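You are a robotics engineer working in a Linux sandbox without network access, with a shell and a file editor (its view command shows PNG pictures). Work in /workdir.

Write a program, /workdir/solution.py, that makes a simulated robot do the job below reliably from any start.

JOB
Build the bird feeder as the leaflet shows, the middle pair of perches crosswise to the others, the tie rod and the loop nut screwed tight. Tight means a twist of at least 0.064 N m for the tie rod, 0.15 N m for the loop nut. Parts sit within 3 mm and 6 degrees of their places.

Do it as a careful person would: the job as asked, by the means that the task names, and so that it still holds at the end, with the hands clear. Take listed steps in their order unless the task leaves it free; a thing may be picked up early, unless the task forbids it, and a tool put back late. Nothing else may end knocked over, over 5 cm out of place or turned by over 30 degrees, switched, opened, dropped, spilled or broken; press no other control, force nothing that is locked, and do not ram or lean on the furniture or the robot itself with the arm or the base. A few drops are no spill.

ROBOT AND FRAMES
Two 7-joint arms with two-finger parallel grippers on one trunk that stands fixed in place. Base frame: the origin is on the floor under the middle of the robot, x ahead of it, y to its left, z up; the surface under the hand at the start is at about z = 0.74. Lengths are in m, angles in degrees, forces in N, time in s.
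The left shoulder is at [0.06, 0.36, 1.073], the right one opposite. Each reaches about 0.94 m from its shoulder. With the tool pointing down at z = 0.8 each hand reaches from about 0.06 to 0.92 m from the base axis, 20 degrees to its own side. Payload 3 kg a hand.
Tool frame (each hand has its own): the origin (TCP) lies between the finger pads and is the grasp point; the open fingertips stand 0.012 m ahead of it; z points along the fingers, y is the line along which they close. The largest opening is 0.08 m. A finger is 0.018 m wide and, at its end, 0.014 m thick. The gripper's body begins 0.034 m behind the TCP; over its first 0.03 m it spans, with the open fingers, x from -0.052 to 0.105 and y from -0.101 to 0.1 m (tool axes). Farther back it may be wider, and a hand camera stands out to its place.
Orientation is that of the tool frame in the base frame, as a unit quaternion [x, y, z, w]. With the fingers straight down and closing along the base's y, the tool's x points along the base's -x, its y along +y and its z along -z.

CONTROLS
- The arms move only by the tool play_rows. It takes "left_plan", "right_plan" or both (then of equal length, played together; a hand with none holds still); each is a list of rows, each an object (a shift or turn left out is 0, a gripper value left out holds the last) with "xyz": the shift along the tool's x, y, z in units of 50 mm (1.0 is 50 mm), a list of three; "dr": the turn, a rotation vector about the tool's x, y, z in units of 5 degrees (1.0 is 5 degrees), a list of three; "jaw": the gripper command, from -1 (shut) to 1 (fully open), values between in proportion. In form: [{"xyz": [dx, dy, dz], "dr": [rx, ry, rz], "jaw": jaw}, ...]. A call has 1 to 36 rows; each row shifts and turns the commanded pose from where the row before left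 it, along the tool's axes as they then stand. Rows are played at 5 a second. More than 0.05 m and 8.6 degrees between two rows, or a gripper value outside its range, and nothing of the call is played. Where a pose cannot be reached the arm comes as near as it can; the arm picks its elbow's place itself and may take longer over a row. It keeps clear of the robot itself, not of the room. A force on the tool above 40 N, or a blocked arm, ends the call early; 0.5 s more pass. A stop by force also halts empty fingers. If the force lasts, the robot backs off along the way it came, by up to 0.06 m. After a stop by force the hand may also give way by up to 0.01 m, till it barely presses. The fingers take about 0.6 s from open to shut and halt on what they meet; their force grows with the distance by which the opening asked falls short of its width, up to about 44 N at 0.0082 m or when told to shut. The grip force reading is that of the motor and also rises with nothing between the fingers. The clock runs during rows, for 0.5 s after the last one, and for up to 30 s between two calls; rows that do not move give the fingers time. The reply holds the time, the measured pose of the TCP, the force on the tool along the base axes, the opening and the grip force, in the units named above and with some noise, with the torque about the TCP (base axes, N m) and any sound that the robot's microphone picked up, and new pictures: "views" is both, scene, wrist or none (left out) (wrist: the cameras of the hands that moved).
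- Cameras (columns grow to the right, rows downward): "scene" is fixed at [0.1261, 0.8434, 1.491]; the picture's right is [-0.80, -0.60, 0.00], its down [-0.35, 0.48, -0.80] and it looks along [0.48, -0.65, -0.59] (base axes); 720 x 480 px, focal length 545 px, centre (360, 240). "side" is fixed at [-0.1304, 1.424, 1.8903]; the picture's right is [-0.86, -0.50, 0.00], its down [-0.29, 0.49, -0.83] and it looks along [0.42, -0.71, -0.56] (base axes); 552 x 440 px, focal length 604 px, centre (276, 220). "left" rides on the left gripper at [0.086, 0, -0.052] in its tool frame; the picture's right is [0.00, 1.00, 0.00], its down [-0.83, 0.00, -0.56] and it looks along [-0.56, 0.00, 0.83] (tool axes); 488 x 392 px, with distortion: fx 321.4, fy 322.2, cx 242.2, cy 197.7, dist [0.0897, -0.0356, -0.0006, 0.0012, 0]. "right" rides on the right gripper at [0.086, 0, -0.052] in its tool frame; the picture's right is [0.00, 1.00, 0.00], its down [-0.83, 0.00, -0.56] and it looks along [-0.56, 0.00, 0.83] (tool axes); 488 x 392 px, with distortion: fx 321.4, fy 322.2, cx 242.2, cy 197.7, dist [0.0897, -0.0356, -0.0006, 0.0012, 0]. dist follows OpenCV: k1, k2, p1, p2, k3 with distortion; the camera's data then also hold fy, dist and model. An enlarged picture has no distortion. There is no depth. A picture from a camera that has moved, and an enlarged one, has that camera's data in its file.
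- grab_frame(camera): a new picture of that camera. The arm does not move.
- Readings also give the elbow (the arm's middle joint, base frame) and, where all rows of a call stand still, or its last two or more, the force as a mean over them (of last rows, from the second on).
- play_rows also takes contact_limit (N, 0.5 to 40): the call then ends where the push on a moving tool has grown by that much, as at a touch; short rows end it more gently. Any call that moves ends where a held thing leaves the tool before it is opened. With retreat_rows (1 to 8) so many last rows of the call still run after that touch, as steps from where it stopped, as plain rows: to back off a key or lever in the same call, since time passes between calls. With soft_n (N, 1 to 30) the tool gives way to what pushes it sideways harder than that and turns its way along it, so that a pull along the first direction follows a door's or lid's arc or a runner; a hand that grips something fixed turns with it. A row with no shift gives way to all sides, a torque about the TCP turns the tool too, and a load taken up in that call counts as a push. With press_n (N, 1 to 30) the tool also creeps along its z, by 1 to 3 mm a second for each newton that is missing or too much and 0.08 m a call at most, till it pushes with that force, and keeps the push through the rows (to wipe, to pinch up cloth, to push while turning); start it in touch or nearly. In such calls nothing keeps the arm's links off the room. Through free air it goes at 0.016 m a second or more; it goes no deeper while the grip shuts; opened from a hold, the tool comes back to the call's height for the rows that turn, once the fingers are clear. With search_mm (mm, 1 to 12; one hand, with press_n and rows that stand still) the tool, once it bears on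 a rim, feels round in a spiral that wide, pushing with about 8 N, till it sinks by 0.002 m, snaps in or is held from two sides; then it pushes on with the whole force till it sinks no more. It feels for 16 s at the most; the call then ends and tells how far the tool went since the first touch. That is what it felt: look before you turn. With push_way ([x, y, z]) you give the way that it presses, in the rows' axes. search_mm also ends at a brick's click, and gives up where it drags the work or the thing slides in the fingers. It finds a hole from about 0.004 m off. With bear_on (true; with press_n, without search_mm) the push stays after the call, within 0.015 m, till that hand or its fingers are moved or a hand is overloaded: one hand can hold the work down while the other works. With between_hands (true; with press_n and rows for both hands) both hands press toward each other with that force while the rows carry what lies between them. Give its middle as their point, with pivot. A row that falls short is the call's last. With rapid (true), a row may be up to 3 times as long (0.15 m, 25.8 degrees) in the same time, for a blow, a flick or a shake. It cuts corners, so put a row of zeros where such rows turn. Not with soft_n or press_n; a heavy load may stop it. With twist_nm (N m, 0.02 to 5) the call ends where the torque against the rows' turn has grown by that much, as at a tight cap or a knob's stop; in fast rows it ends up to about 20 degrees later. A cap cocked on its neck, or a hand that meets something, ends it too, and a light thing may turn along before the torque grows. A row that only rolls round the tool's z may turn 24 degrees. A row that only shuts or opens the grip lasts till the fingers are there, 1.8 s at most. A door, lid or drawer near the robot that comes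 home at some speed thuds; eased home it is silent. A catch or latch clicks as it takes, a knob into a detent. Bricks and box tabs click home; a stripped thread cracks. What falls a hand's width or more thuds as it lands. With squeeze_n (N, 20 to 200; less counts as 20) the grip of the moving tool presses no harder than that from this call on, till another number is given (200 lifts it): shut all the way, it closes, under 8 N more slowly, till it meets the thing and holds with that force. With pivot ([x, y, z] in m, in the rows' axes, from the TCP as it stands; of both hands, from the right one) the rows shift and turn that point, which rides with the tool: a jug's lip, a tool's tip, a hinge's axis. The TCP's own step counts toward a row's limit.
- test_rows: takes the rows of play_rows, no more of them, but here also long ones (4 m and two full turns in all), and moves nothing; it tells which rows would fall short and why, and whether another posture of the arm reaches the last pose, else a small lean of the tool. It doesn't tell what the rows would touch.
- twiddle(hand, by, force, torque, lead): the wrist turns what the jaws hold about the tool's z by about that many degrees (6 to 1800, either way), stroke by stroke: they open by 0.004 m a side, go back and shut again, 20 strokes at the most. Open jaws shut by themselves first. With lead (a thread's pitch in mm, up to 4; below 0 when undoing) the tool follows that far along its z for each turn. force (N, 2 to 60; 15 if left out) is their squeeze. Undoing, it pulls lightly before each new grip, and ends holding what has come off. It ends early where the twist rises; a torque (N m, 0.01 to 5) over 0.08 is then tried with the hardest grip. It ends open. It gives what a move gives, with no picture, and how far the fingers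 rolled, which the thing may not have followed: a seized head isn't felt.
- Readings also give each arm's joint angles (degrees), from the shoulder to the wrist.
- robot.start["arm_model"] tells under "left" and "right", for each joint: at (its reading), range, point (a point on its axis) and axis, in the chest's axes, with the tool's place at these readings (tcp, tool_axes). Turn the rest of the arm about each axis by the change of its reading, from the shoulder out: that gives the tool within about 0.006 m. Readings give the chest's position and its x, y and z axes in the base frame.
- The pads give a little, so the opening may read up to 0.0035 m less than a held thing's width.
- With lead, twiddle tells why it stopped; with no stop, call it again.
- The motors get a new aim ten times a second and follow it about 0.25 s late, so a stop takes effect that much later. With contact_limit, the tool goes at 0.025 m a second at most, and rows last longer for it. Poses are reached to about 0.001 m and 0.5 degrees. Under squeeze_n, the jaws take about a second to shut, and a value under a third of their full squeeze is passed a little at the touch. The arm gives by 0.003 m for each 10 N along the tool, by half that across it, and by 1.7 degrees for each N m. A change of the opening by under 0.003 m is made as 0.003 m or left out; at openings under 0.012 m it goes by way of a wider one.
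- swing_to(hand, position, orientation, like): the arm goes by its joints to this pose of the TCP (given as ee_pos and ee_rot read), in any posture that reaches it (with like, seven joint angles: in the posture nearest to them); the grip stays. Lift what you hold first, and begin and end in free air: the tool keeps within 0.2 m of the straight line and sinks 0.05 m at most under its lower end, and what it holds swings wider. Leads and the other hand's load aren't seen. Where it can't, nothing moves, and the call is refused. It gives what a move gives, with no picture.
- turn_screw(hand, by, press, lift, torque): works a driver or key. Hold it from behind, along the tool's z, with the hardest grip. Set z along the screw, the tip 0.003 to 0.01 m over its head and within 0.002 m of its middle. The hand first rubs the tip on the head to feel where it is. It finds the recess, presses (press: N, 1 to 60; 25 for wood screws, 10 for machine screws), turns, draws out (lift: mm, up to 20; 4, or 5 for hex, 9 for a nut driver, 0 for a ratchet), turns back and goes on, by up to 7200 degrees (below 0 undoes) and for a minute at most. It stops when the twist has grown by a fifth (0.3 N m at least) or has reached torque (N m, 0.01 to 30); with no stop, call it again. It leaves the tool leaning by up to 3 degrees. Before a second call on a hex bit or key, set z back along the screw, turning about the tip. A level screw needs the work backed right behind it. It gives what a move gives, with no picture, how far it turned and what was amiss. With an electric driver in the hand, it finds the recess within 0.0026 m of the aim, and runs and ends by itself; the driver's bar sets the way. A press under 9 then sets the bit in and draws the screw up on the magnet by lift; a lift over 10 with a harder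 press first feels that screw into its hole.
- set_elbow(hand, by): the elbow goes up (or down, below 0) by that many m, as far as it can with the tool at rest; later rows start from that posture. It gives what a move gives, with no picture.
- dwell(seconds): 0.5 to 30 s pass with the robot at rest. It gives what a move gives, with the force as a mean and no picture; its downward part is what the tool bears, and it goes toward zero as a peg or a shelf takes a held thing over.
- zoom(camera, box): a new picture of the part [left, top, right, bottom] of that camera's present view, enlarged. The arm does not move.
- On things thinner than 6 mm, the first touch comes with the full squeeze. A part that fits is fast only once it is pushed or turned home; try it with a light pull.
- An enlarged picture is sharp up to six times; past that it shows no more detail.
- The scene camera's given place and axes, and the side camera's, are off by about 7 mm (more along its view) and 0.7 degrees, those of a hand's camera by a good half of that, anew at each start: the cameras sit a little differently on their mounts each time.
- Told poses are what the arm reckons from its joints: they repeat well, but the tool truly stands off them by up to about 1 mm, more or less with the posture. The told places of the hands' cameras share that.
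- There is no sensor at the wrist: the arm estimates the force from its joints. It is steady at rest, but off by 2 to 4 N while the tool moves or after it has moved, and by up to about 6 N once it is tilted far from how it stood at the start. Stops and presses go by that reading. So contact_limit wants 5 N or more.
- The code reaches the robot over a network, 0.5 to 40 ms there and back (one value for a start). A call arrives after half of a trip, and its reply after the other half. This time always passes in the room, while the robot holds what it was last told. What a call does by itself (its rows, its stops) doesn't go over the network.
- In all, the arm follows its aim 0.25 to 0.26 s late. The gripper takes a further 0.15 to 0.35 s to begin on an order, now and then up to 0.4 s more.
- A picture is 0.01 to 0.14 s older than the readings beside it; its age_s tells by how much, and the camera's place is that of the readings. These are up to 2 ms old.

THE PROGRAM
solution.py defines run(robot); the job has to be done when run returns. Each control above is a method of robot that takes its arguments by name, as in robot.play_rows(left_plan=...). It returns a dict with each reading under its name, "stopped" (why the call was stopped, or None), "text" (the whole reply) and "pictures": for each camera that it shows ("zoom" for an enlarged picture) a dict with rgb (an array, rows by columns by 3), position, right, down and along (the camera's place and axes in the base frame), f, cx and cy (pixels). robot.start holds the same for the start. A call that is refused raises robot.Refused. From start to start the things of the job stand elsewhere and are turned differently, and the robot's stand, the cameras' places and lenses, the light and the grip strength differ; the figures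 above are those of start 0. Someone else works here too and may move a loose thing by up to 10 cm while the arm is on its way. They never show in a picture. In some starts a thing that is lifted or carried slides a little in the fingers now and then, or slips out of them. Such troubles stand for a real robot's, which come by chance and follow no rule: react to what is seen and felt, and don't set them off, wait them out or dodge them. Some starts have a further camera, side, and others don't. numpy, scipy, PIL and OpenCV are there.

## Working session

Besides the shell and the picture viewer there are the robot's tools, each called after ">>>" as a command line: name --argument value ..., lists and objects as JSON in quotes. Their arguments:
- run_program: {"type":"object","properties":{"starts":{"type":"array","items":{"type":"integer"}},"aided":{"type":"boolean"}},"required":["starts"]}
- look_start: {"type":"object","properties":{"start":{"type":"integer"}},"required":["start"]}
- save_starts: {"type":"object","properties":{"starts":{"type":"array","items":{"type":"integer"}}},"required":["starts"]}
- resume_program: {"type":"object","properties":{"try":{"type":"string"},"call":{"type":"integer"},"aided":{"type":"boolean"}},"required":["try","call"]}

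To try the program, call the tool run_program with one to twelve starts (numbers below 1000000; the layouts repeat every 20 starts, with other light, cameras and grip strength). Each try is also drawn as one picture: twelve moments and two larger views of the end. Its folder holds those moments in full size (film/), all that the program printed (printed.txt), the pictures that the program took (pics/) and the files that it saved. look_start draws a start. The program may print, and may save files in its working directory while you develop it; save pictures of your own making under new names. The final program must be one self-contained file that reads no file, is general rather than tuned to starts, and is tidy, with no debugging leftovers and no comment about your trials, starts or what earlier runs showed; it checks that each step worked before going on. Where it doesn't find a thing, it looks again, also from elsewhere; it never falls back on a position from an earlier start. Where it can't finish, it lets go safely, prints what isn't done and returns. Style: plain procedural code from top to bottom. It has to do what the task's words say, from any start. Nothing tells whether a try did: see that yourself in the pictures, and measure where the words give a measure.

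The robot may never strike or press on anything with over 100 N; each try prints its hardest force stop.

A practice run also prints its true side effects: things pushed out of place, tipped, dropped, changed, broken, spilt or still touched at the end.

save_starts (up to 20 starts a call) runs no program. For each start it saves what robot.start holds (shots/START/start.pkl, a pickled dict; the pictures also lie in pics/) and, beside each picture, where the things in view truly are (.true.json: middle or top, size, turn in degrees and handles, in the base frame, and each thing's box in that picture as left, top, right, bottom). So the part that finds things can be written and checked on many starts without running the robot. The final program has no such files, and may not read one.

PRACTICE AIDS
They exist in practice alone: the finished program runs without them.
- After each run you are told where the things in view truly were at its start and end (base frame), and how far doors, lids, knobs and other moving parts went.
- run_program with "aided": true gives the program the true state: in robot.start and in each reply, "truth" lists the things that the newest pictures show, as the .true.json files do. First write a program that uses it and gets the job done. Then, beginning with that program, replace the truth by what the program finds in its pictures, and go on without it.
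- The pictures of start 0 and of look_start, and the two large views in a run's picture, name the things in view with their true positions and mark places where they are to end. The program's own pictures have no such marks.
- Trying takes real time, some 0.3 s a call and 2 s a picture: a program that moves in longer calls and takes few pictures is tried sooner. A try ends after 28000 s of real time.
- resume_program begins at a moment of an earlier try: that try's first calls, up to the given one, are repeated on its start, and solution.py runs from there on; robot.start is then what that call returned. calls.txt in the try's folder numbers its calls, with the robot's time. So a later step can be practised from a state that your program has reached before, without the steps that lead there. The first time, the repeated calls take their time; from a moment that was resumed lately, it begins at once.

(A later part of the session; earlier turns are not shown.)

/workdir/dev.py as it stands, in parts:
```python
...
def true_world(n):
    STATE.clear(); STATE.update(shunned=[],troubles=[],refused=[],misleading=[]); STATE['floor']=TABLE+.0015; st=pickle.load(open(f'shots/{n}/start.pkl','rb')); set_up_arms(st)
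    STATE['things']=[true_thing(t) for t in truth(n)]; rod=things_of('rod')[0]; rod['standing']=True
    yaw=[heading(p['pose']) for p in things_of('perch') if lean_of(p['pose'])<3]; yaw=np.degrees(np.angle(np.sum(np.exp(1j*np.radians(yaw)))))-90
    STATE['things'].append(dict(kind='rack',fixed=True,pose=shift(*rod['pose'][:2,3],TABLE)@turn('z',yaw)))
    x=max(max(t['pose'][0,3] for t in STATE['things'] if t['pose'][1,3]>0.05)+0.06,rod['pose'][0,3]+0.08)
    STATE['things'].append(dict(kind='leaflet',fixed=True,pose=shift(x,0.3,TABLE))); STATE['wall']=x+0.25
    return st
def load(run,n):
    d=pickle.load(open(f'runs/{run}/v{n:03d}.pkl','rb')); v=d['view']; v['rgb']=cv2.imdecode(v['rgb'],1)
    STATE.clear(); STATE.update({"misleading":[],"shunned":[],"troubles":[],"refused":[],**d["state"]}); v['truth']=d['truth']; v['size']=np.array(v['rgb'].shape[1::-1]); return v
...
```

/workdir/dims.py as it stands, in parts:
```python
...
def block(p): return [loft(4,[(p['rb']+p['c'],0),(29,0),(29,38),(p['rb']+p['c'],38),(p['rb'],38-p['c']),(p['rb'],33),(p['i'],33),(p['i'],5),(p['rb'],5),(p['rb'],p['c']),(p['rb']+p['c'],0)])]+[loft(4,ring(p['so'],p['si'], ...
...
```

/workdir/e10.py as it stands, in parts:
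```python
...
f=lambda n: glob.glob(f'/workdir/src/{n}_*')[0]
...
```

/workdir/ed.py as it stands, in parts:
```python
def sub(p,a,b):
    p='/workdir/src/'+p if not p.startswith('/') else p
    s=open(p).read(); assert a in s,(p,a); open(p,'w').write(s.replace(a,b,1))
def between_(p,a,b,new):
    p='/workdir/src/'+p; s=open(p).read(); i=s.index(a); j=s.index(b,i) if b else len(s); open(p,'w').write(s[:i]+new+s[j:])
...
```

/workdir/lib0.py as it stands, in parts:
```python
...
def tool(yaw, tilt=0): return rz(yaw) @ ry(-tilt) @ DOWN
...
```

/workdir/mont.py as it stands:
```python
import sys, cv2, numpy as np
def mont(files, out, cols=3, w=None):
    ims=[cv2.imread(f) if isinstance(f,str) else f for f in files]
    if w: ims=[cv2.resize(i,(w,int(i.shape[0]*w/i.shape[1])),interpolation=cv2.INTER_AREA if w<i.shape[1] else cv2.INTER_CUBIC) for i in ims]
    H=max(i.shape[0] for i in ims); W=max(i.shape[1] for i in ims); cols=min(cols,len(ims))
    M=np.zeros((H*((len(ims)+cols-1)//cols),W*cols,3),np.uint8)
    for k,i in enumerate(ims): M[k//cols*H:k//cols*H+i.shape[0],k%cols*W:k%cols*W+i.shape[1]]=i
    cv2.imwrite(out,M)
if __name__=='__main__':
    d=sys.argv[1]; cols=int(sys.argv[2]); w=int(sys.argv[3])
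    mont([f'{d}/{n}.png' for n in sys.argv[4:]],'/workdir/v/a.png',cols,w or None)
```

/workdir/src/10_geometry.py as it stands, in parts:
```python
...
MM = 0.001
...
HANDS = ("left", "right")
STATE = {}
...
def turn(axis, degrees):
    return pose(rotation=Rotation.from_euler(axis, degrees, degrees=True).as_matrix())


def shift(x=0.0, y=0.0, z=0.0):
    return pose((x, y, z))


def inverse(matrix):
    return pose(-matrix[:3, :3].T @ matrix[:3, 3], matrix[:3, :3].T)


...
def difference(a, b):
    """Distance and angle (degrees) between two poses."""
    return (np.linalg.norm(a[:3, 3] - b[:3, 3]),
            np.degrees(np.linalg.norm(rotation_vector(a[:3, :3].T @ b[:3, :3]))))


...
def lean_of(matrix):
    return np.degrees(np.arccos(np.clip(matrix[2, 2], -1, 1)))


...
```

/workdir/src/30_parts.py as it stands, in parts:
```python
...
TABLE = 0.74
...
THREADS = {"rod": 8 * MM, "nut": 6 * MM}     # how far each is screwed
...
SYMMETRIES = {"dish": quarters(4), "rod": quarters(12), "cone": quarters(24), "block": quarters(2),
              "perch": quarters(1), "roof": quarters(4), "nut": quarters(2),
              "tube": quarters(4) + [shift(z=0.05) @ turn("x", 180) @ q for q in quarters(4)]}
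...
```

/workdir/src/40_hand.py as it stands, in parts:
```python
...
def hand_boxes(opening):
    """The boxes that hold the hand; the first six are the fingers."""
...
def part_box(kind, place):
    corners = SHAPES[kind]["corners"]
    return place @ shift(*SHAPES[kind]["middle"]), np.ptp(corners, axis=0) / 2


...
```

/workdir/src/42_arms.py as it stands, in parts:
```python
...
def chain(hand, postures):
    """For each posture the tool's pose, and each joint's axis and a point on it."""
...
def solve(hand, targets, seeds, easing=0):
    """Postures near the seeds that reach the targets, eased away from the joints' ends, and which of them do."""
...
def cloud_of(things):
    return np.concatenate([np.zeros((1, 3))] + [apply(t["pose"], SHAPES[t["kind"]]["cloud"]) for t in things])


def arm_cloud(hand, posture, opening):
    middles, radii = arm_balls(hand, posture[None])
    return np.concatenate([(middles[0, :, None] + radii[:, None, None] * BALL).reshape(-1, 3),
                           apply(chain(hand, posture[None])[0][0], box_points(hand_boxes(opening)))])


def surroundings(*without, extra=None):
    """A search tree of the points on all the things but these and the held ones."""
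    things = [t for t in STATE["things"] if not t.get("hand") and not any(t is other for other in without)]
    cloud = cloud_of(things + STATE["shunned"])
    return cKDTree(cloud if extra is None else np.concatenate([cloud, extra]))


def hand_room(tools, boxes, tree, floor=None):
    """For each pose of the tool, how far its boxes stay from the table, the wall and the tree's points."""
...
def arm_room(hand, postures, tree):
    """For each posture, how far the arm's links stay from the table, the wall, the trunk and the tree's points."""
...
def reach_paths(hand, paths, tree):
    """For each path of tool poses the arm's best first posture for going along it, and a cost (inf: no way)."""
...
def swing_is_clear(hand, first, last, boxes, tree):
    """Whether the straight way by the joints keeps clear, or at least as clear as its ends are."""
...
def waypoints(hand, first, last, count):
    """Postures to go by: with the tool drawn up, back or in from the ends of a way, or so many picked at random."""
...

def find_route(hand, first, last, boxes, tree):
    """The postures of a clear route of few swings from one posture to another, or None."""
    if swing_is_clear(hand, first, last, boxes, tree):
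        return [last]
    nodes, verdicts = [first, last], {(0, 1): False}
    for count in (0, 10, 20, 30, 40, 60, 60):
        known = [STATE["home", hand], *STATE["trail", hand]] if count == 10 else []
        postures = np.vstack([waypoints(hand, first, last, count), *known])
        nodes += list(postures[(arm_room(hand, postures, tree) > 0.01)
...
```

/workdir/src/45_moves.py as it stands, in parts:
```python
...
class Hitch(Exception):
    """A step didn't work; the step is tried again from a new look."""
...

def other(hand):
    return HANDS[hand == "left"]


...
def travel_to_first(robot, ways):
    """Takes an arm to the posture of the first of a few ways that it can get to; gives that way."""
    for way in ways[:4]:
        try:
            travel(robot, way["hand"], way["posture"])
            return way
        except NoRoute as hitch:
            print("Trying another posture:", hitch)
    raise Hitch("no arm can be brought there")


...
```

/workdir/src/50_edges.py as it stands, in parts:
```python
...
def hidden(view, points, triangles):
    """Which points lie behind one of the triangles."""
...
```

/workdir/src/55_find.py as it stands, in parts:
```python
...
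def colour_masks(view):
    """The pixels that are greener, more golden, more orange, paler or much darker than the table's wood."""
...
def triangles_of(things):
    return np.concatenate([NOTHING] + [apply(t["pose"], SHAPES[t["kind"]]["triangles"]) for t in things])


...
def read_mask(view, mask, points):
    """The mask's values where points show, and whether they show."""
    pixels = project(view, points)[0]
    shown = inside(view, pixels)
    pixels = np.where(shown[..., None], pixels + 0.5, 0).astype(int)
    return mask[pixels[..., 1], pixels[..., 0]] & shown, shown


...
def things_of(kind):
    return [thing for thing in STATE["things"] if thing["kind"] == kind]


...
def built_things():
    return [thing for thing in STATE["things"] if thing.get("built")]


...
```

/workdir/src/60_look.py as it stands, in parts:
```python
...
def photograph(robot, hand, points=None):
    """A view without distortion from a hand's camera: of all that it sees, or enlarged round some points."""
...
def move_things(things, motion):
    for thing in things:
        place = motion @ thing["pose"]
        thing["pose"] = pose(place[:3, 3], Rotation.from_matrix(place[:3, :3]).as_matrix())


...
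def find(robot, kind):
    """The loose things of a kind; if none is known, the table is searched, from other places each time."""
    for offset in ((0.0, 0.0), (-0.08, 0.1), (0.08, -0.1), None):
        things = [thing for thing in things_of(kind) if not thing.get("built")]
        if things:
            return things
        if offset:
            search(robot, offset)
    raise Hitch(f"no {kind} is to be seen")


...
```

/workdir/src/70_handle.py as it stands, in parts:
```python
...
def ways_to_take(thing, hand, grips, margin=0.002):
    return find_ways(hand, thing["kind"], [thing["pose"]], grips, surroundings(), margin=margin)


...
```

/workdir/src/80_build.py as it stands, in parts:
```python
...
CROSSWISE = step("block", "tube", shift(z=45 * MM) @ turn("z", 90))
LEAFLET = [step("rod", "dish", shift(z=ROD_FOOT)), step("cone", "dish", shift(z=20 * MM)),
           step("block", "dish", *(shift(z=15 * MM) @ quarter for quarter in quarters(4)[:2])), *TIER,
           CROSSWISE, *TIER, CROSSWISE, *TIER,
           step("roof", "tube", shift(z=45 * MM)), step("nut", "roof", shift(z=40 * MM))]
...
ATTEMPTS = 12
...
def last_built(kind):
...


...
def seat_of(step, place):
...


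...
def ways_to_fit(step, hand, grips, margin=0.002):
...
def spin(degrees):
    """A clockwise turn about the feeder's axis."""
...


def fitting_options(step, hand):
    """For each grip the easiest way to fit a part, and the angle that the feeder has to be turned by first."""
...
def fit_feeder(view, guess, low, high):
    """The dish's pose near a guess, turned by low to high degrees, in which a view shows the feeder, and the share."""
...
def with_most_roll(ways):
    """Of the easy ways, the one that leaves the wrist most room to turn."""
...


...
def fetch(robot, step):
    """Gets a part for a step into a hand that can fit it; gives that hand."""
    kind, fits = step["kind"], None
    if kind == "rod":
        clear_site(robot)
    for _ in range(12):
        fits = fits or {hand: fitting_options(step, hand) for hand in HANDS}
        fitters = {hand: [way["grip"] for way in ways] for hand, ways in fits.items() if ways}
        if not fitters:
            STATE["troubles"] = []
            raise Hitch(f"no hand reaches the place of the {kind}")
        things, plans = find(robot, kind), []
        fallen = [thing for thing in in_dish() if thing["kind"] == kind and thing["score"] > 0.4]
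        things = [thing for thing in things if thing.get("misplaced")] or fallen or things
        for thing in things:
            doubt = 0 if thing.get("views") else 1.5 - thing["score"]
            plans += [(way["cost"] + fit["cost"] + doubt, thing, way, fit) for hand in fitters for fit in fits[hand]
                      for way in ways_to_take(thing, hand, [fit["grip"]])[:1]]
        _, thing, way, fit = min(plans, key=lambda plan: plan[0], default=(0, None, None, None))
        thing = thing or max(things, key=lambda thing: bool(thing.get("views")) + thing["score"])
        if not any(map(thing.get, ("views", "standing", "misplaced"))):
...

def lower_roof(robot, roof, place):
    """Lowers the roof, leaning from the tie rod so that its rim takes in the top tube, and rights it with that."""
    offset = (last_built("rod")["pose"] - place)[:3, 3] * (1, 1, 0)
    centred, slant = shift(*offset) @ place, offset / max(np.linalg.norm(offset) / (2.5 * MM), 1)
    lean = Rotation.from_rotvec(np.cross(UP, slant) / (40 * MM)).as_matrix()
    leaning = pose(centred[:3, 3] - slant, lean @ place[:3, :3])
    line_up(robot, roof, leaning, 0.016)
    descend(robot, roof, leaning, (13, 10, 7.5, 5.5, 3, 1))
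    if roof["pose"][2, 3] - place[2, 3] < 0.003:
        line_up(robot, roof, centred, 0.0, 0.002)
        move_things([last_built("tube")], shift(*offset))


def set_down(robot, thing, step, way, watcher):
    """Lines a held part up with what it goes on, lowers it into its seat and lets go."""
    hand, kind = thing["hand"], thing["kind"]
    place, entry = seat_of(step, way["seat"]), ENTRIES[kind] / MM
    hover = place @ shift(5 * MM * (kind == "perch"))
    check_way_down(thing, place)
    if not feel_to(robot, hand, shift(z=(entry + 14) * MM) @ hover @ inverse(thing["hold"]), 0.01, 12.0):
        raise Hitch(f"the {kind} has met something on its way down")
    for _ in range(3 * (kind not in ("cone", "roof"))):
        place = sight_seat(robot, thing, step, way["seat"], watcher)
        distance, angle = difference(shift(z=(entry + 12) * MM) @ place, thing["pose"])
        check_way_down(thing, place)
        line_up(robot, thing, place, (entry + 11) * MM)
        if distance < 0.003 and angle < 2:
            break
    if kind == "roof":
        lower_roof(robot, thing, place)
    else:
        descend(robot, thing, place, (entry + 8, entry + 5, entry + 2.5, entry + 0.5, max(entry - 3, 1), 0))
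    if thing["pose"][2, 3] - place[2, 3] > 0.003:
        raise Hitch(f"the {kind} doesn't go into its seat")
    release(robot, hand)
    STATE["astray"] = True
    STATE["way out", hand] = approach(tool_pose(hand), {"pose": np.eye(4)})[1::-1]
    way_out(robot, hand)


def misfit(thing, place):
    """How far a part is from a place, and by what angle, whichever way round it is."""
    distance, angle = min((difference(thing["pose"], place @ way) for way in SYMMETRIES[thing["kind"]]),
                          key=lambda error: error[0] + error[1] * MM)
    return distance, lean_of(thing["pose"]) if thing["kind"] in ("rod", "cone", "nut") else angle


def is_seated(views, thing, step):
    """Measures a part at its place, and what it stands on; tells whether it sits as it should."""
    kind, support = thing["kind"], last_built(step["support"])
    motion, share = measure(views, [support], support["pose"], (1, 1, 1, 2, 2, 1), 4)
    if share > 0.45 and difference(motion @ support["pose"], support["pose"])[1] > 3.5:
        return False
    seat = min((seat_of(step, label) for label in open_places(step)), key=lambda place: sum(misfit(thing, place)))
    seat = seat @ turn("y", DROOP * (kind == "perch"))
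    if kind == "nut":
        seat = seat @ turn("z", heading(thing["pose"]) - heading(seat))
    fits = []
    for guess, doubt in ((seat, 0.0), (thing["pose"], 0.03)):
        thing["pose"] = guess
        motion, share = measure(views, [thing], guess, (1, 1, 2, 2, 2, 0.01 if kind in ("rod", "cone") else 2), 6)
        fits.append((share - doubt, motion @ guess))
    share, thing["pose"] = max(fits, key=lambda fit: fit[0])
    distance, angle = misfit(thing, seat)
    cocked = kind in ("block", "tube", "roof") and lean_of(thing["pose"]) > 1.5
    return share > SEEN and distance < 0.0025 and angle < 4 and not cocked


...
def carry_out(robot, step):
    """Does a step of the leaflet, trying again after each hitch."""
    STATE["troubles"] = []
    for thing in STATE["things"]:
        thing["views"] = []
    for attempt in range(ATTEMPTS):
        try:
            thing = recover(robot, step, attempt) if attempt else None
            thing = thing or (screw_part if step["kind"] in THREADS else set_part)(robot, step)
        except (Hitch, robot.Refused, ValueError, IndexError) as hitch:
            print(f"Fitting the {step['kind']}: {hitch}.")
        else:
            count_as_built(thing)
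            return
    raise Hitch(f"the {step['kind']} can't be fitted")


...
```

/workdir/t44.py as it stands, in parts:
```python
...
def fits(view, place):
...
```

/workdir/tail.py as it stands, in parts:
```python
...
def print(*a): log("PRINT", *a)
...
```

View /workdir/v/a.png

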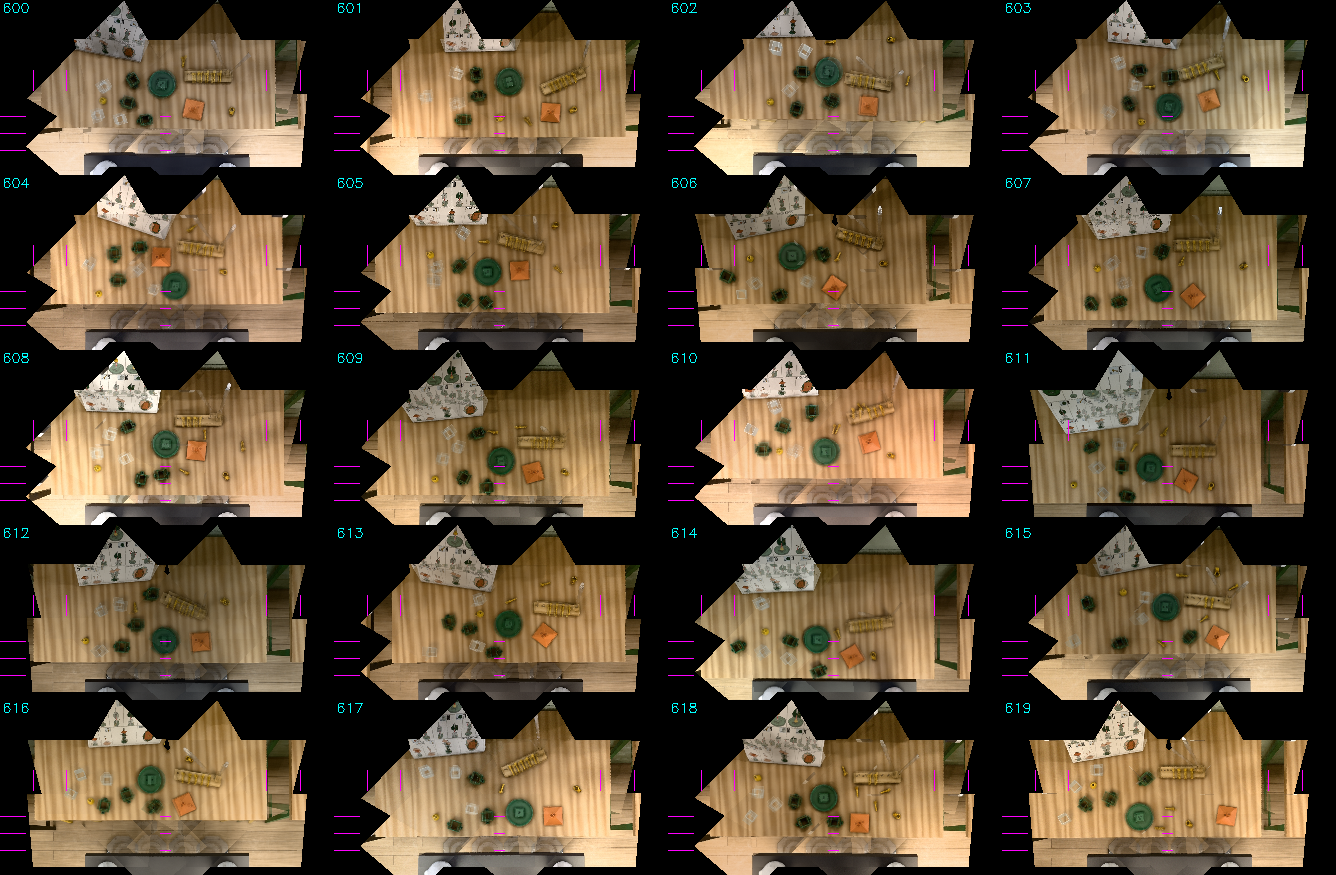

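```bash
cd /workdir && cat > t83.py <<'E'
from dev import *
def setup(n):
    st=true_world(n); STATE['now']=st; things_of('dish')[0]['built']=True
    for hand, side in (("left", 1), ("right", -1)):
        STATE["home", hand] = reach_paths(hand, [[shift(0.33, 0.58 * side, 1.17) @ tool(0)]], surroundings())[0][0]; STATE['trail',hand]=[]
    STATE["area"] = Delaunay([thing["pose"][:2, 3] for thing in STATE["things"] if thing["kind"] not in ("leaflet","rack")])
    return st
if __name__=='__main__':
  for n in map(int,sys.argv[1:]):
    st=setup(n); jobs=[]
    for step in LEAFLET[:-1]:
        kind=step['kind']; fits={h:fitting_options(step,h) for h in HANDS}; fitters={h:[w['grip'] for w in ws] for h,ws in fits.items() if ws}
        things=[t for t in things_of(kind) if not t.get('built')]
        plans=[(w['cost']+f['cost'],t,w,f) for t in things for h in fitters for f in fits[h] for w in ways_to_take(t,h,[f['grip']])[:1]]
        if plans: c,t,w,f=min(plans,key=lambda p:p[0])
        else: t=things[0]; w=None; f=min((w for ws in fits.values() for w in ws),key=cost_of)
        if f['angle']: move_things(built_things(),spin(f['angle']))
        if w:
            h=f['hand']; ws=ways_to_fit(step,h,[f['grip']],0.0005); f2=with_most_roll(ws) if kind in THREADS else ws[0]
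            first=solve(h,(shift(z=.08)@w['place']@w['grip']['pose'])[None],[w['posture']])[0][0]
            t.update(hand=h,hold=inverse(f['grip']['pose']))
            jobs.append(pickle.dumps((dict((k,v) for k,v in STATE.items() if k!='now'),h,first,f2['posture'],kind,t['hold'],f['grip']['width']))); t['hand']=None
        t.update(pose=seat_of(step,f['seat']),built=True,standing=False)
    pickle.dump(jobs,open(f'v/jobs{n}.pkl','wb'))
E
cat > t84.py <<'E'
from dev import *
import inspect
for n in map(int,sys.argv[1:]):
    out=[]
    for j in pickle.load(open(f'v/jobs{n}.pkl','rb')):
        s,h,first,last,kind,hold,width=pickle.loads(j); STATE.clear(); STATE.update(s)
        boxes=hand_boxes(width)+[part_box(kind,hold)]; tree=surroundings(extra=arm_cloud(other(h),STATE['home',other(h)],.079))
        t0=time.time(); route=find_route(h,first,last,boxes,tree,*([True] if len(inspect.signature(find_route).parameters)>5 else []))
        if route is None: out.append(f'{kind[:2]}:NONE({time.time()-t0:.0f}s)'); continue
        r=[first]+route; P=np.vstack([chain(h,np.linspace(a,b,30))[0][:,:3,3] for a,b in zip(r,r[1:])])
        front=STATE['area'].points[:,0].min()
        out.append(f"{kind[:2]}{len(route)}:{100*(min(P[[0,-1],0])-front):.0f}/{100*(P[:,0].min()-front):.0f},h{100*(P[:,2].max()-P[-1,2]):.0f}"+(f'({time.time()-t0:.0f}s)' if time.time()-t0>4 else ''))
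    print(n,' '.join(out),flush=True)
E
nproc; time (seq 0 19 | OMP_NUM_THREADS=1 OPENBLAS_NUM_THREADS=1 xargs -P 4 -n 1 python3 t83.py); time (seq 0 19 | OMP_NUM_THREADS=1 OPENBLAS_NUM_THREADS=1 xargs -P 4 -n 5 python3 t84.py | sort -n)
```

```text
2
0 ro2:21/21,h7 bl2:0/0,h8 pe3:22/22,h34 pe2:21/21,h6 tu2:21/21,h1 bl2:22/22,h8 pe3:17/14,h16 pe1:23/23,h0 tu2:5/5,h10 bl2:13/13,h5 tu2:2/2,h10 ro2:7/7,h5
1 ro2:23/23,h20 co2:2/2,h0 bl2:0/0,h13 pe2:24/11,h3 pe2:23/21,h3 tu2:22/22,h2 bl3:22/21,h6 pe2:19/9,h2 pe1:20/20,h0 tu2:13/13,h0 bl2:17/17,h1 pe2:0/0,h12 tu2:10/10,h9 ro2:5/5,h6
2 ro2:16/16,h6 co2:4/4,h0 bl3:6/6,h33 pe3:16/11,h8 pe2:18/9,h13 tu2:12/12,h6 bl2:1/1,h1 pe2:18/11,h8 pe2:17/11,h8 tu2:23/23,h0 bl2:20/20,h7 pe2:18/10,h3 tu2:22/22,h9 ro2:3/3,h8
3 ro1:9/9,h2 co2:-0/-6,h13 bl2:10/10,h33 pe2:11/5,h17 pe1:11/11,h3 tu2:11/11,h8 bl1:10/10,h1 pe1:11/11,h0 pe1:11/11,h0 tu2:11/11,h9 bl2:12/11,h4 pe2:8/8,h1 pe2:11/11,h0 tu2:7/7,h7 ro2:9/9,h8
4 ro1:5/5,h2 co2:0/0,h5 bl3:5/5,h14 pe2:4/4,h35 pe2:7/7,h33 tu2:7/7,h0 bl2:7/7,h8 pe1:7/7,h0 pe1:7/7,h0 tu2:7/7,h8 bl2:6/-1,h11 tu3:2/2,h8 ro2:5/5,h8
5 ro2:18/18,h6 co2:19/19,h8 bl2:2/-3,h10 pe2:20/20,h3 pe2:20/20,h6 tu2:20/20,h8 bl2:20/20,h8 pe1:20/20,h0 pe1:20/20,h0 tu2:13/13,h7 bl2:3/3,h6 pe1:20/20,h0 tu2:20/20,h0 ro2:18/18,h5
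6 co2:22/17,h2 bl2:12/12,h0 pe2:23/23,h34 pe1:23/23,h3 tu3:9/-2,h6 bl2:23/23,h2 pe3:19/14,h8 pe1:23/23,h0 tu2:8/8,h1 bl2:2/2,h5 tu2:0/0,h6 ro2:5/5,h2
7 ro2:9/9,h20 co2:10/10,h8 bl2:8/8,h11 pe4:5/2,h7 pe1:11/11,h2 tu2:10/10,h1 bl2:2/2,h8 pe2:5/5,h7 pe1:11/11,h0 tu2:11/11,h0 tu2:11/11,h8 ro2:5/0,h8
8 ro2:21/21,h14 co2:6/6,h0 bl2:3/-2,h8 pe3:4/3,h10 pe1:18/18,h1 tu2:13/13,h23 bl2:3/3,h9 pe3:17/16,h8 pe1:23/23,h0 tu2:15/15,h7 bl2:22/12,h10 pe2:23/23,h0 tu2:23/23,h7 ro2:17/17,h4
9 ro1:15/15,h2 co2:5/5,h5 bl2:-0/-0,h10 pe2:18/18,h2 pe3:13/13,h28 tu2:17/17,h6 bl2:8/8,h0 pe1:18/18,h0 pe1:18/18,h0 tu2:17/17,h7 tu2:17/17,h0 ro2:9/9,h0
10 ro2:1/1,h18 bl2:1/1,h20 pe1:3/3,h2 pe1:3/3,h3 tu2:3/3,h8 bl2:3/3,h7 pe1:3/3,h0 pe1:3/3,h0 tu2:3/3,h0 bl2:3/3,h8 tu2:1/1,h7 ro3:1/1,h2
11 ro2:17/17,h13 co2:7/7,h5 bl2:19/18,h0 pe1:20/20,h3 pe1:20/20,h3 tu2:18/18,h7 bl4:-1/-1,h8 pe2:14/14,h4 tu2:3/3,h6 tu4:18/18,h8 ro2:9/9,h33
12 ro1:7/7,h2 co2:7/7,h5 bl2:7/7,h4 pe2:9/9,h34 pe3:5/3,h31 tu2:9/9,h0 bl2:2/2,h6 pe2:5/5,h0 pe1:9/9,h0 tu2:9/9,h0 bl2:8/6,h17 pe2:9/9,h0 tu2:2/2,h6 ro2:6/6,h4
13 ro1:17/17,h2 bl2:17/17,h6 pe2:16/16,h1 pe2:18/18,h4 tu2:5/5,h10 bl2:16/16,h7 pe1:18/18,h0 pe1:18/18,h0 tu2:19/19,h8 bl2:-0/-0,h15 pe2:18/18,h0 tu2:2/2,h0 ro2:10/6,h0
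14 ro2:18/18,h17 co2:19/19,h4 bl2:19/19,h6 pe1:18/18,h3 pe1:21/21,h3 tu2:19/17,h12 bl2:13/13,h8 pe1:21/21,h0 pe1:21/21,h0 tu2:13/13,h8 bl4:1/1,h6 tu2:9/9,h0 ro3:9/9,h18
15 ro2:23/23,h7 co2:23/23,h3 bl2:23/23,h2 pe3:18/13,h7 pe3:0/0,h28 tu2:25/25,h9 bl2:4/4,h10 pe1:25/25,h0 pe3:21/19,h24 tu2:18/14,h10 bl3:3/3,h8 tu2:2/2,h10 ro2:4/4,h8
16 ro2:16/16,h5 co2:3/-10,h10 bl2:9/9,h3 pe3:16/5,h29 pe1:16/16,h2 tu2:8/8,h0 bl2:1/1,h1 pe2:11/7,h9 pe1:17/17,h0 tu2:15/15,h2 bl3:-2/-2,h8 tu2:15/15,h8 ro2:1/1,h4
17 ro1:8/8,h4 co2:6/6,h3 bl2:2/2,h11 pe2:12/12,h4 pe4:4/-6,h28 tu2:10/10,h5 bl2:10/10,h0 pe2:10/10,h31 pe2:10/10,h31 tu2:10/10,h8 bl4:3/-2,h10 tu2:9/9,h0 ro2:6/6,h4
18 ro2:15/15,h7 co2:15/15,h0 bl2:-1/-1,h11 pe4:14/14,h33 pe1:15/15,h3 tu2:17/17,h0 bl2:15/14,h4 pe3:14/14,h18 pe1:12/10,h0 tu2:12/12,h7 bl3:-2/-5,h28 tu2:5/5,h6 ro2:-0/-0,h8
19 ro2:7/7,h8 bl2:9/9,h8 pe1:7/7,h3 pe1:9/9,h3 tu2:9/9,h0 bl2:8/5,h0 pe1:9/9,h0 tu2:8/8,h0 tu2:5/5,h0 ro2:7/7,h33
real	1m0.956s
user	1m59.050s
sys	0m1.311s

real	0m8.775s
user	0m16.320s
sys	0m0.179s
```

```bash
cd /workdir && for d in runs/0{25,28,30,36,37,42}_*; do echo -n "$(basename $d):$(ls $d/v*.pkl 2>/dev/null | wc -l) "; done; echo; df -h /workdir | tail -1; cat > t85.py <<'E'
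from dev import *
import re
def gold_share(view, perches):
    points=cloud_of(perches)[1:]
    screens=np.concatenate([view['screens'],triangles_of(t for t in STATE['things'] if t['kind']!='perch')])
    points=points[~hidden(view,points,screens)]
    gold,shown=read_mask(view,colour_masks(view)['gold'],points)
    return gold.sum()/max(shown.sum(),1),shown.sum()
for run in sys.argv[1:]:
    step=None; out=[]; done=set()
    for l in open(f'runs/{run}/log.txt'):
        m=re.match(r'\[\d+s c\d+ v(\d+)\] (.*)',l)
        if not m: continue
        if m[2].startswith('STEP'): step=int(m[2].split()[1])
        if 'support' in m[2] and step in (6,10) and step not in done:
            done.add(step); v=load(run,int(m[1])); ps=[t for t in built_things() if t['kind']=='perch'][-2:]
            a=gold_share(v,ps); move_things(built_things(),spin(90)); b=gold_share(v,ps)
            out.append(f's{step} v{m[1]} {a[0]:.2f}({a[1]}) vs {b[0]:.2f}({b[1]})')
    print(run,' | '.join(out))
E
python3 t85.py $(cd runs; ls -d 036_* 030_* 028_*)
```

```text
025_start11:285 025_start12:169 025_start13:189 025_start22:270 025_start27:174 028_start34:140 028_start35:208 028_start36:43 028_start37:193 028_start38:250 028_start39:185 030_start40:183 030_start42:184 030_start44:173 030_start46:174 030_start49:176 030_start50:175 030_start51:167 030_start54:180 036_start60:175 036_start61:488 036_start63:174 036_start64:170 036_start65:173 036_start66:182 036_start67:170 036_start68:170 036_start69:157 036_start70:182 037_start66:248 037_start71:256 037_start72:290 037_start73:227 037_start77:255 042_start0:176 042_start10:186 042_start13:181 042_start19:223 042_start3:191 042_start6:243 
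/dev/vda        252G  8.6G   73G  11% /
028_start34 s6 v80 0.56(230) vs 0.00(39)
028_start35 s6 v113 0.92(38) vs 0.00(230) | s10 v155 0.57(228) vs 0.00(30)
028_start36 
028_start37 s6 v97 0.76(33) vs 0.00(227) | s10 v132 0.67(228) vs 0.00(31)
028_start38 s6 v99 0.15(39) vs 0.00(232) | s10 v157 0.80(30) vs 0.00(231)
028_start39 s6 v78 0.57(227) vs 0.00(33) | s10 v118 0.05(39) vs 0.04(228)
030_start40 s6 v94 0.58(229) vs 0.00(39) | s10 v129 0.47(34) vs 0.00(227)
030_start42 s6 v75 0.00(0) vs 0.00(239) | s10 v111 0.77(232) vs 0.00(9)
030_start44 s6 v75 0.56(229) vs 0.00(39) | s10 v109 0.72(228) vs 0.00(35)
030_start46 s6 v71 0.84(37) vs 0.00(231) | s10 v108 0.88(40) vs 0.00(230)
030_start49 s6 v77 0.73(234) vs 0.00(33) | s10 v120 0.85(20) vs 0.00(230)
030_start50 s6 v80 0.60(224) vs 0.00(13) | s10 v117 0.86(14) vs 0.00(228)
030_start51 s6 v72 0.55(234) vs 0.00(29) | s10 v107 0.68(233) vs 0.00(30)
030_start54 s6 v91 0.33(33) vs 0.00(230) | s10 v122 0.65(230) vs 0.00(39)
036_start60 s6 v82 0.53(36) vs 0.00(228) | s10 v119 0.70(30) vs 0.00(227)
036_start61 s6 v86 0.57(232) vs 0.00(37) | s10 v163 0.67(231) vs 0.00(49)
036_start63 s6 v73 0.59(232) vs 0.00(36) | s10 v107 0.73(231) vs 0.00(39)
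036_start64 s6 v74 0.58(229) vs 0.00(33) | s10 v112 0.72(230) vs 0.00(33)
036_start65 s6 v73 0.00(5) vs 0.00(230) | s10 v109 0.80(5) vs 0.00(231)
036_start66 s6 v74 0.95(39) vs 0.00(231) | s10 v120 0.92(39) vs 0.00(231)
036_start67 s6 v77 0.58(227) vs 0.00(33) | s10 v116 0.85(13) vs 0.00(230)
036_start68 s6 v71 0.58(230) vs 0.00(22) | s10 v107 0.69(29) vs 0.00(227)
036_start69 s6 v67 0.61(229) vs 0.00(38) | s10 v104 0.00(0) vs 0.00(232)
036_start70 s6 v78 0.54(234) vs 0.00(20) | s10 v125 0.66(231) vs 0.00(18)
```

```bash
cd /workdir && cat > t86.py <<'E'
from dev import *
import re
for run in sys.argv[1:]:
    step=0; out=[]; done={}
    for l in open(f'runs/{run}/log.txt'):
        m=re.match(r'\[\d+s c\d+ v(\d+)\] (.*)',l)
        if not m: continue
        if m[2].startswith('STEP'): step=int(m[2].split()[1])
        w=m[2].split()[0]
        if w in('located','turned') and 3<=step<15 and done.get((step,w),0)<1:
            done[step,w]=1; v=load(run,int(m[1])-(w=='located')); d=last_built('dish')['pose'].copy()
            a=fit_feeder(v,d,-8,8); b=fit_feeder(v,d@turn('z',90),-8,8)
            out.append(f'{w[0]}{step}:{a[1]:.2f}/{b[1]:.2f}')
    print(run,' '.join(out),flush=True)
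E
(cd runs; ls -d 036_* 037_* 042_* 028_*) | OMP_NUM_THREADS=1 OPENBLAS_NUM_THREADS=1 xargs -P 2 -n 14 python3 t86.py
```

```text
036_start69 t8:0.63/0.59
028_start34 t4:0.74/0.59 l10:0.71/0.43
036_start70 t3:0.80/0.64 t4:0.74/0.60 t8:0.71/0.58 l9:0.66/0.52
028_start35 l3:0.59/0.55 t3:0.70/0.61 t4:0.67/0.60 t8:0.67/0.50 l10:0.64/0.46
028_start36 
028_start37 t4:0.77/0.65 l4:0.66/0.55 l6:0.72/0.51 t8:0.67/0.46 t12:0.63/0.51
037_start66 l4:0.76/0.66 t4:0.81/0.66 t8:0.77/0.56 l9:0.66/0.52 l10:0.62/0.43 l12:0.63/0.49 t12:0.80/0.65 l13:0.66/0.53 l14:0.67/0.54
028_start38 l5:0.70/0.53 l7:0.66/0.57 t8:0.79/0.57 l13:0.65/0.46 t13:0.74/0.41
028_start39 t3:0.78/0.65 l12:0.55/0.42 t12:0.57/0.44
036_start60 t4:0.68/0.57 t8:0.74/0.53
037_start71 t4:0.74/0.59 l4:0.69/0.61 t8:0.74/0.58 l9:0.68/0.49 l10:0.69/0.46 l12:0.69/0.54 t12:0.65/0.45 l13:0.64/0.48 l14:0.68/0.52
036_start61 l3:0.64/0.54 t4:0.74/0.60 l4:0.65/0.54 l7:0.65/0.50 t7:0.63/0.54 t8:0.62/0.55 l9:0.56/0.42 l12:0.56/0.38
036_start63 t4:0.73/0.59 t12:0.68/0.51
036_start64 t4:0.75/0.58 t7:0.70/0.55 t8:0.69/0.48 t12:0.75/0.55
037_start72 l4:0.74/0.61 t4:0.78/0.60 t8:0.77/0.56 l9:0.75/0.54 l10:0.65/0.46 l11:0.68/0.56 t12:0.75/0.57 l12:0.67/0.45 l13:0.65/0.47 l14:0.68/0.51
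036_start65 t4:0.71/0.61 t8:0.70/0.43 l13:0.71/0.48
036_start66 l6:0.67/0.56 t8:0.73/0.57 l13:0.67/0.48
036_start67 t3:0.70/0.61 t4:0.69/0.60 t12:0.60/0.48
037_start73 t4:0.80/0.64 l4:0.76/0.60 t8:0.77/0.55 l9:0.66/0.48 l10:0.61/0.46 l12:0.71/0.52 t12:0.74/0.56 l13:0.64/0.46 l14:0.64/0.47
036_start68 t8:0.72/0.51 l12:0.72/0.47 t12:0.69/0.51
037_start77 t4:0.81/0.66 l4:0.72/0.59 t8:0.76/0.58 l9:0.65/0.45 l10:0.68/0.51 t12:0.75/0.58 l12:0.70/0.49 l13:0.68/0.46 l14:0.71/0.49
042_start0 t4:0.75/0.61 t8:0.71/0.54
042_start10 t3:0.78/0.65 t4:0.76/0.59 t8:0.68/0.56
042_start13 t4:0.78/0.63 t8:0.55/0.48
042_start19 l8:0.69/0.56 t8:0.77/0.51 l12:0.68/0.48 t12:0.73/0.60 l13:0.68/0.47
042_start3 t3:0.78/0.62 t4:0.70/0.53 t8:0.65/0.58
042_start6 t4:0.74/0.61 l6:0.66/0.58 t8:0.57/0.50 l10:0.64/0.50 l12:0.61/0.48 t12:0.67/0.52 l13:0.66/0.50
```

```bash
cd /workdir && cat ed.py && cat > e60.py <<'E'
from ed import *
sub(B,'''def misfit(thing, place):
    """How far a part is from a place, and by what angle, whichever way round it is."""
    distance, angle = min((difference(thing["pose"], place @ way) for way in SYMMETRIES[thing["kind"]]),
                          key=lambda error: error[0] + error[1] * MM)
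    return distance, lean_of(thing["pose"]) if thing["kind"] in ("rod", "cone", "nut") else angle
''','''def nearest_like(thing, place):
    """Of a part's poses that look alike, the one nearest to a place."""
    return min((thing["pose"] @ way for way in SYMMETRIES[thing["kind"]]),
               key=lambda like: np.dot(difference(like, place), (1, MM)))


def misfit(thing, place):
    """How far a part is from a place, and by what angle, whichever way round it is."""
    distance, angle = difference(nearest_like(thing, place), place)
    return distance, lean_of(thing["pose"]) if thing["kind"] in ("rod", "cone", "nut") else angle
''')
sub(B,'''((seat, 0.0), (thing["pose"], 0.03))''','''((seat, 0.0), (nearest_like(thing, seat), 0.03))''')
sub(B,'''def lower_roof(robot, roof, place):''','''def perches_shown(view):
    """How much gold a view shows where the top pair of perches is thought to be; below 0 if they aren't there."""
    points = cloud_of([thing for thing in built_things() if thing["kind"] == "perch"][-2:])
    screens = np.concatenate([view["screens"], triangles_of(t for t in STATE["things"] if t["kind"] != "perch")])
    gold, shown = read_mask(view, colour_masks(view)["gold"], points[~hidden(view, points, screens)])
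    return gold.sum() - 0.25 * shown.sum()


def check_crosswise(robot, hand):
    """Raises a hitch, and sets the feeder's heading right, unless the perches below run across the held block."""
    view = photograph(robot, hand)
    across = perches_shown(view)
    move_things(built_things(), spin(90))
    if perches_shown(view) > across:
        raise Hitch("the block wouldn't lie crosswise to the one below")
    move_things(built_things(), spin(-90))


def lower_roof(robot, roof, place):''')
sub(B,'''        raise Hitch(f"the {kind} has met something on its way down")
''','''        raise Hitch(f"the {kind} has met something on its way down")
    if step is CROSSWISE:
        check_crosswise(robot, hand)
''')
sub(M,'''def other(hand):''','''class Missing(Hitch):
    """A part isn't to be seen anywhere on the table."""


def other(hand):''')
sub(L,'''raise Hitch(f"no {kind} is to be seen")''','''raise Missing(f"no {kind} is to be seen")''')
sub(B,'''    STATE["troubles"] = []
    for thing in STATE["things"]:
        thing["views"] = []
    for attempt in range(ATTEMPTS):''','''    STATE["troubles"], vain_searches = [], 0
    for thing in STATE["things"]:
        thing["views"] = []
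    for attempt in range(ATTEMPTS):''')
sub(B,'''            print(f"Fitting the {step['kind']}: {hitch}.")
''','''            print(f"Fitting the {step['kind']}: {hitch}.")
            vain_searches += isinstance(hitch, Missing)
            if vain_searches == 3:
                break
''')
sub(M,'''        except NoRoute as hitch:
            print("Trying another posture:", hitch)
''','''        except NoRoute:
            continue
''')
sub(L,'''        except NoRoute as hitch:
            print("Watching from elsewhere:", hitch)
''','''        except NoRoute:
            continue
''')
E
python3 e60.py && cat src/10_geometry.py | sed -n 1,76p
```

```text
def sub(p,a,b):
    p='/workdir/src/'+p if not p.startswith('/') else p
    s=open(p).read(); assert a in s,(p,a); open(p,'w').write(s.replace(a,b,1))
def between_(p,a,b,new):
    p='/workdir/src/'+p; s=open(p).read(); i=s.index(a); j=s.index(b,i) if b else len(s); open(p,'w').write(s[:i]+new+s[j:])
L='60_look.py'; M='45_moves.py'; A='42_arms.py'; H='70_handle.py'; B='80_build.py'; P='30_parts.py'; F='55_find.py'; E='50_edges.py'
"""Builds the bird feeder: finds the parts with the hand cameras, plans each grasp, fits and checks each part."""
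import cv2
import numpy as np
from scipy.sparse.csgraph import dijkstra
from scipy.spatial import Delaunay, cKDTree
from scipy.spatial.transform import Rotation

MM = 0.001
UP = np.array([0.0, 0.0, 1.0])
HANDS = ("left", "right")
STATE = {}


# ---------------------------------------------------------------- poses (4 x 4 matrices)

def pose(position=(0, 0, 0), rotation=None):
    matrix = np.eye(4)
    matrix[:3, 3] = position
    if rotation is not None:
        matrix[:3, :3] = rotation
    return matrix


def turn(axis, degrees):
    return pose(rotation=Rotation.from_euler(axis, degrees, degrees=True).as_matrix())


def shift(x=0.0, y=0.0, z=0.0):
    return pose((x, y, z))


def inverse(matrix):
    return pose(-matrix[:3, :3].T @ matrix[:3, 3], matrix[:3, :3].T)


def apply(matrix, points):
    return np.asarray(points) @ matrix[:3, :3].T + matrix[:3, 3]


def twist(vector):
    """The pose given by a shift and a rotation vector."""
    return pose(vector[:3], Rotation.from_rotvec(vector[3:]).as_matrix())


def rotation_vector(rotation):
    return Rotation.from_matrix(rotation).as_rotvec()


def difference(a, b):
    """Distance and angle (degrees) between two poses."""
    return (np.linalg.norm(a[:3, 3] - b[:3, 3]),
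            np.degrees(np.linalg.norm(rotation_vector(a[:3, :3].T @ b[:3, :3]))))


def between(a, b, share):
    rotation = a[:3, :3] @ Rotation.from_rotvec(share * rotation_vector(a[:3, :3].T @ b[:3, :3])).as_matrix()
    return pose(a[:3, 3] + share * (b[:3, 3] - a[:3, 3]), rotation)


def heading(matrix):
    return np.degrees(np.arctan2(matrix[1, 0], matrix[0, 0]))


def lean_of(matrix):
    return np.degrees(np.arccos(np.clip(matrix[2, 2], -1, 1)))


def unit(vectors):
    return vectors / np.maximum(np.linalg.norm(vectors, axis=-1, keepdims=True), 1e-12)


def tool(yaw, tilt=0.0):
    """A tool that points down, leaning back by tilt from the way yaw, with its camera on the low side."""
    return turn("z", yaw) @ turn("y", 180 - tilt)
```

```bash
cd /workdir && cat > e61.py <<'E'
from ed import *
sub(B,'''    if perches_shown(view) > across:''','''    if perches_shown(view) > max(across, 0):''')
sub(B,'''"""Raises a hitch, and sets the feeder's heading right, unless the perches below run across the held block."""''','''"""Raises a hitch, and sets the feeder's heading right, if the perches below run along the held block."""''')
between_(A,'def find_route(',None,'''def exposure(hand, postures):
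    """How easily a part that fell from the hand would bounce off the table: the more, the higher and farther out."""
    points, area = chain(hand, postures)[0][:, :3, 3], STATE["area"]
    inset = np.minimum(points[:, :2] - area.min_bound, area.max_bound - points[:, :2]).min(1) + 0.06
    return np.exp(-np.maximum(inset, 0) / (0.25 * np.maximum(points[:, 2] - TABLE, 0.01)))


def find_route(hand, first, last, boxes, tree, carrying):
    """The postures of a clear route of few swings, or None; with a part it keeps low and from the table's edges."""
    if not carrying and swing_is_clear(hand, first, last, boxes, tree):
        return [last]
    nodes, verdicts = [first, last], {}
    for count in (150 * carrying, 10, 20, 30, 40, 60, 60):
        known = [STATE["home", hand], *STATE["trail", hand]] if count == 10 else []
        postures = np.vstack([waypoints(hand, first, last, count), *known])
        nodes += list(postures[(arm_room(hand, postures, tree) > 0.01)
                               & (hand_room(chain(hand, postures)[0], boxes, tree) > 0.015)])
        lengths = np.abs(np.array(nodes)[:, None] - np.array(nodes)).max(2) ** 1.2 + 0.8
        if carrying:
            risks = exposure(hand, ((np.array(nodes)[:, None] + np.array(nodes)) / 2).reshape(-1, 7)).reshape(lengths.shape)
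            lengths *= 1 + WEIGHT * (risks + (risks.diagonal() + risks.diagonal()[:, None]) / 2)
        for pair in verdicts:
            lengths[pair] = lengths[pair[::-1]] = lengths[pair] * verdicts[pair]
        for _ in range(40 + 3 * len(nodes)):
            before = dijkstra(lengths, indices=1, return_predecessors=True)[1]
            if before[0] < 0:
                break
            route = [0]
            while route[-1] != 1:
                route.append(before[route[-1]])
            for pair in map(tuple, np.sort(np.column_stack([route[:-1], route[1:]]))):
                if pair not in verdicts:
                    verdicts[pair] = swing_is_clear(hand, nodes[pair[0]], nodes[pair[1]], boxes, tree)
                if not verdicts[pair]:
                    lengths[pair] = lengths[pair[::-1]] = 0
                    break
            else:
                return [nodes[k] for k in route[1:]]
    return None


''')
E
cp src/42_arms.py v/42_arms_old.py; python3 e61.py; cat > t84.py <<'E'
from dev import *
mode=sys.argv[1]; WEIGHT=float(sys.argv[2]); R=[]
if mode=='old': exec(open('v/42_arms_old.py').read())
for n in map(int,sys.argv[3:]):
    out=[]
    for j in pickle.load(open(f'v/jobs{n}.pkl','rb')):
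        s,h,first,last,kind,hold,width=pickle.loads(j); STATE.clear(); STATE.update(s)
        boxes=hand_boxes(width)+[part_box(kind,hold)]; tree=surroundings(extra=arm_cloud(other(h),STATE['home',other(h)],.079))
        t0=time.process_time(); route=find_route(h,first,last,boxes,tree,*([True] if mode!='old' else [])); dt=time.process_time()-t0
        if route is None: print(n,kind,'NONE',dt); continue
        r=[first]+route; risk=L=0
        for a,b in zip(r,r[1:]): l=np.abs(a-b).max()+.5; L+=l; risk+=l*exposure(h,np.linspace(a,b,30)).mean()
        P=np.vstack([chain(h,np.linspace(a,b,30))[0][:,:3,3] for a,b in zip(r,r[1:])])
        R.append((risk,L,len(route),dt,P[:,2].max()-P[-1,2],min(P[[0,-1],0])-P[:,0].min(), P[:,0].min()<STATE['area'].min_bound[0]-.03))
R=np.array(R); print(mode,WEIGHT,'risk len swings cpu over out beyond\n mean',R.mean(0),'\n max',R.max(0))
E
export OMP_NUM_THREADS=1 OPENBLAS_NUM_THREADS=1; python3 t84.py old 0 $(seq 0 19) & python3 t84.py new 5 $(seq 0 19); wait; python3 t84.py new 20 $(seq 0 19) & python3 t84.py new 0 $(seq 0 19); wait
```

```text
old 0.0 risk len swings cpu over out beyond
 mean [0.3401 2.8698 1.9689 0.0465 0.0733 0.0087 0.0233] 
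 max [2.2297 7.8592 4.     1.1572 0.355  0.1352 1.    ]Traceback (most recent call last):
  File "/workdir/t84.py", line 9, in <module>
    t0=time.process_time(); route=find_route(h,first,last,boxes,tree,*([True] if mode!='old' else [])); dt=time.process_time()-t0
                                  ~~~~~~~~~~^^^^^^^^^^^^^^^^^^^^^^^^^^^^^^^^^^^^^^^^^^^^^^^^^^^^^^^^^^
  File "/workdir/src/42_arms.py", line 235, in find_route
    lengths *= 1 + WEIGHT * (risks + (risks.diagonal() + risks.diagonal()[:, None]) / 2)
                   ^^^^^^
NameError: name 'WEIGHT' is not defined
Traceback (most recent call last):
  File "/workdir/t84.py", line 9, in <module>
    t0=time.process_time(); route=find_route(h,first,last,boxes,tree,*([True] if mode!='old' else [])); dt=time.process_time()-t0
                                  ~~~~~~~~~~^^^^^^^^^^^^^^^^^^^^^^^^^^^^^^^^^^^^^^^^^^^^^^^^^^^^^^^^^^
  File "/workdir/src/42_arms.py", line 235, in find_route
    lengths *= 1 + WEIGHT * (risks + (risks.diagonal() + risks.diagonal()[:, None]) / 2)
                   ^^^^^^
NameError: name 'WEIGHT' is not defined
Traceback (most recent call last):
  File "/workdir/t84.py", line 9, in <module>
    t0=time.process_time(); route=find_route(h,first,last,boxes,tree,*([True] if mode!='old' else [])); dt=time.process_time()-t0
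                                  ~~~~~~~~~~^^^^^^^^^^^^^^^^^^^^^^^^^^^^^^^^^^^^^^^^^^^^^^^^^^^^^^^^^^
  File "/workdir/src/42_arms.py", line 235, in find_route
    lengths *= 1 + WEIGHT * (risks + (risks.diagonal() + risks.diagonal()[:, None]) / 2)
                   ^^^^^^
NameError: name 'WEIGHT' is not defined
```

```bash
cd /workdir && sed -i 's/^mode=sys.argv\[1\]; WEIGHT=float(sys.argv\[2\]); R=\[\]/import dev; mode=sys.argv[1]; dev.WEIGHT=WEIGHT=float(sys.argv[2]); R=[]/' t84.py && export OMP_NUM_THREADS=1 OPENBLAS_NUM_THREADS=1; cd /workdir; python3 t84.py new 5 $(seq 0 19) & python3 t84.py new 20 $(seq 0 19); wait
```

```text
new 5.0 risk len swings cpu over out beyond
 mean [0.1528 2.8974 2.1206 0.5531 0.0241 0.0113 0.    ] 
 max [ 0.8539  7.6618  5.     10.2166  0.3259  0.1487  0.    ]
new 20.0 risk len swings cpu over out beyond
 mean [0.1377 3.1758 2.4708 0.5775 0.0217 0.014  0.    ] 
 max [ 0.7166  8.2183  5.     10.6884  0.318   0.1209  0.    ]
```

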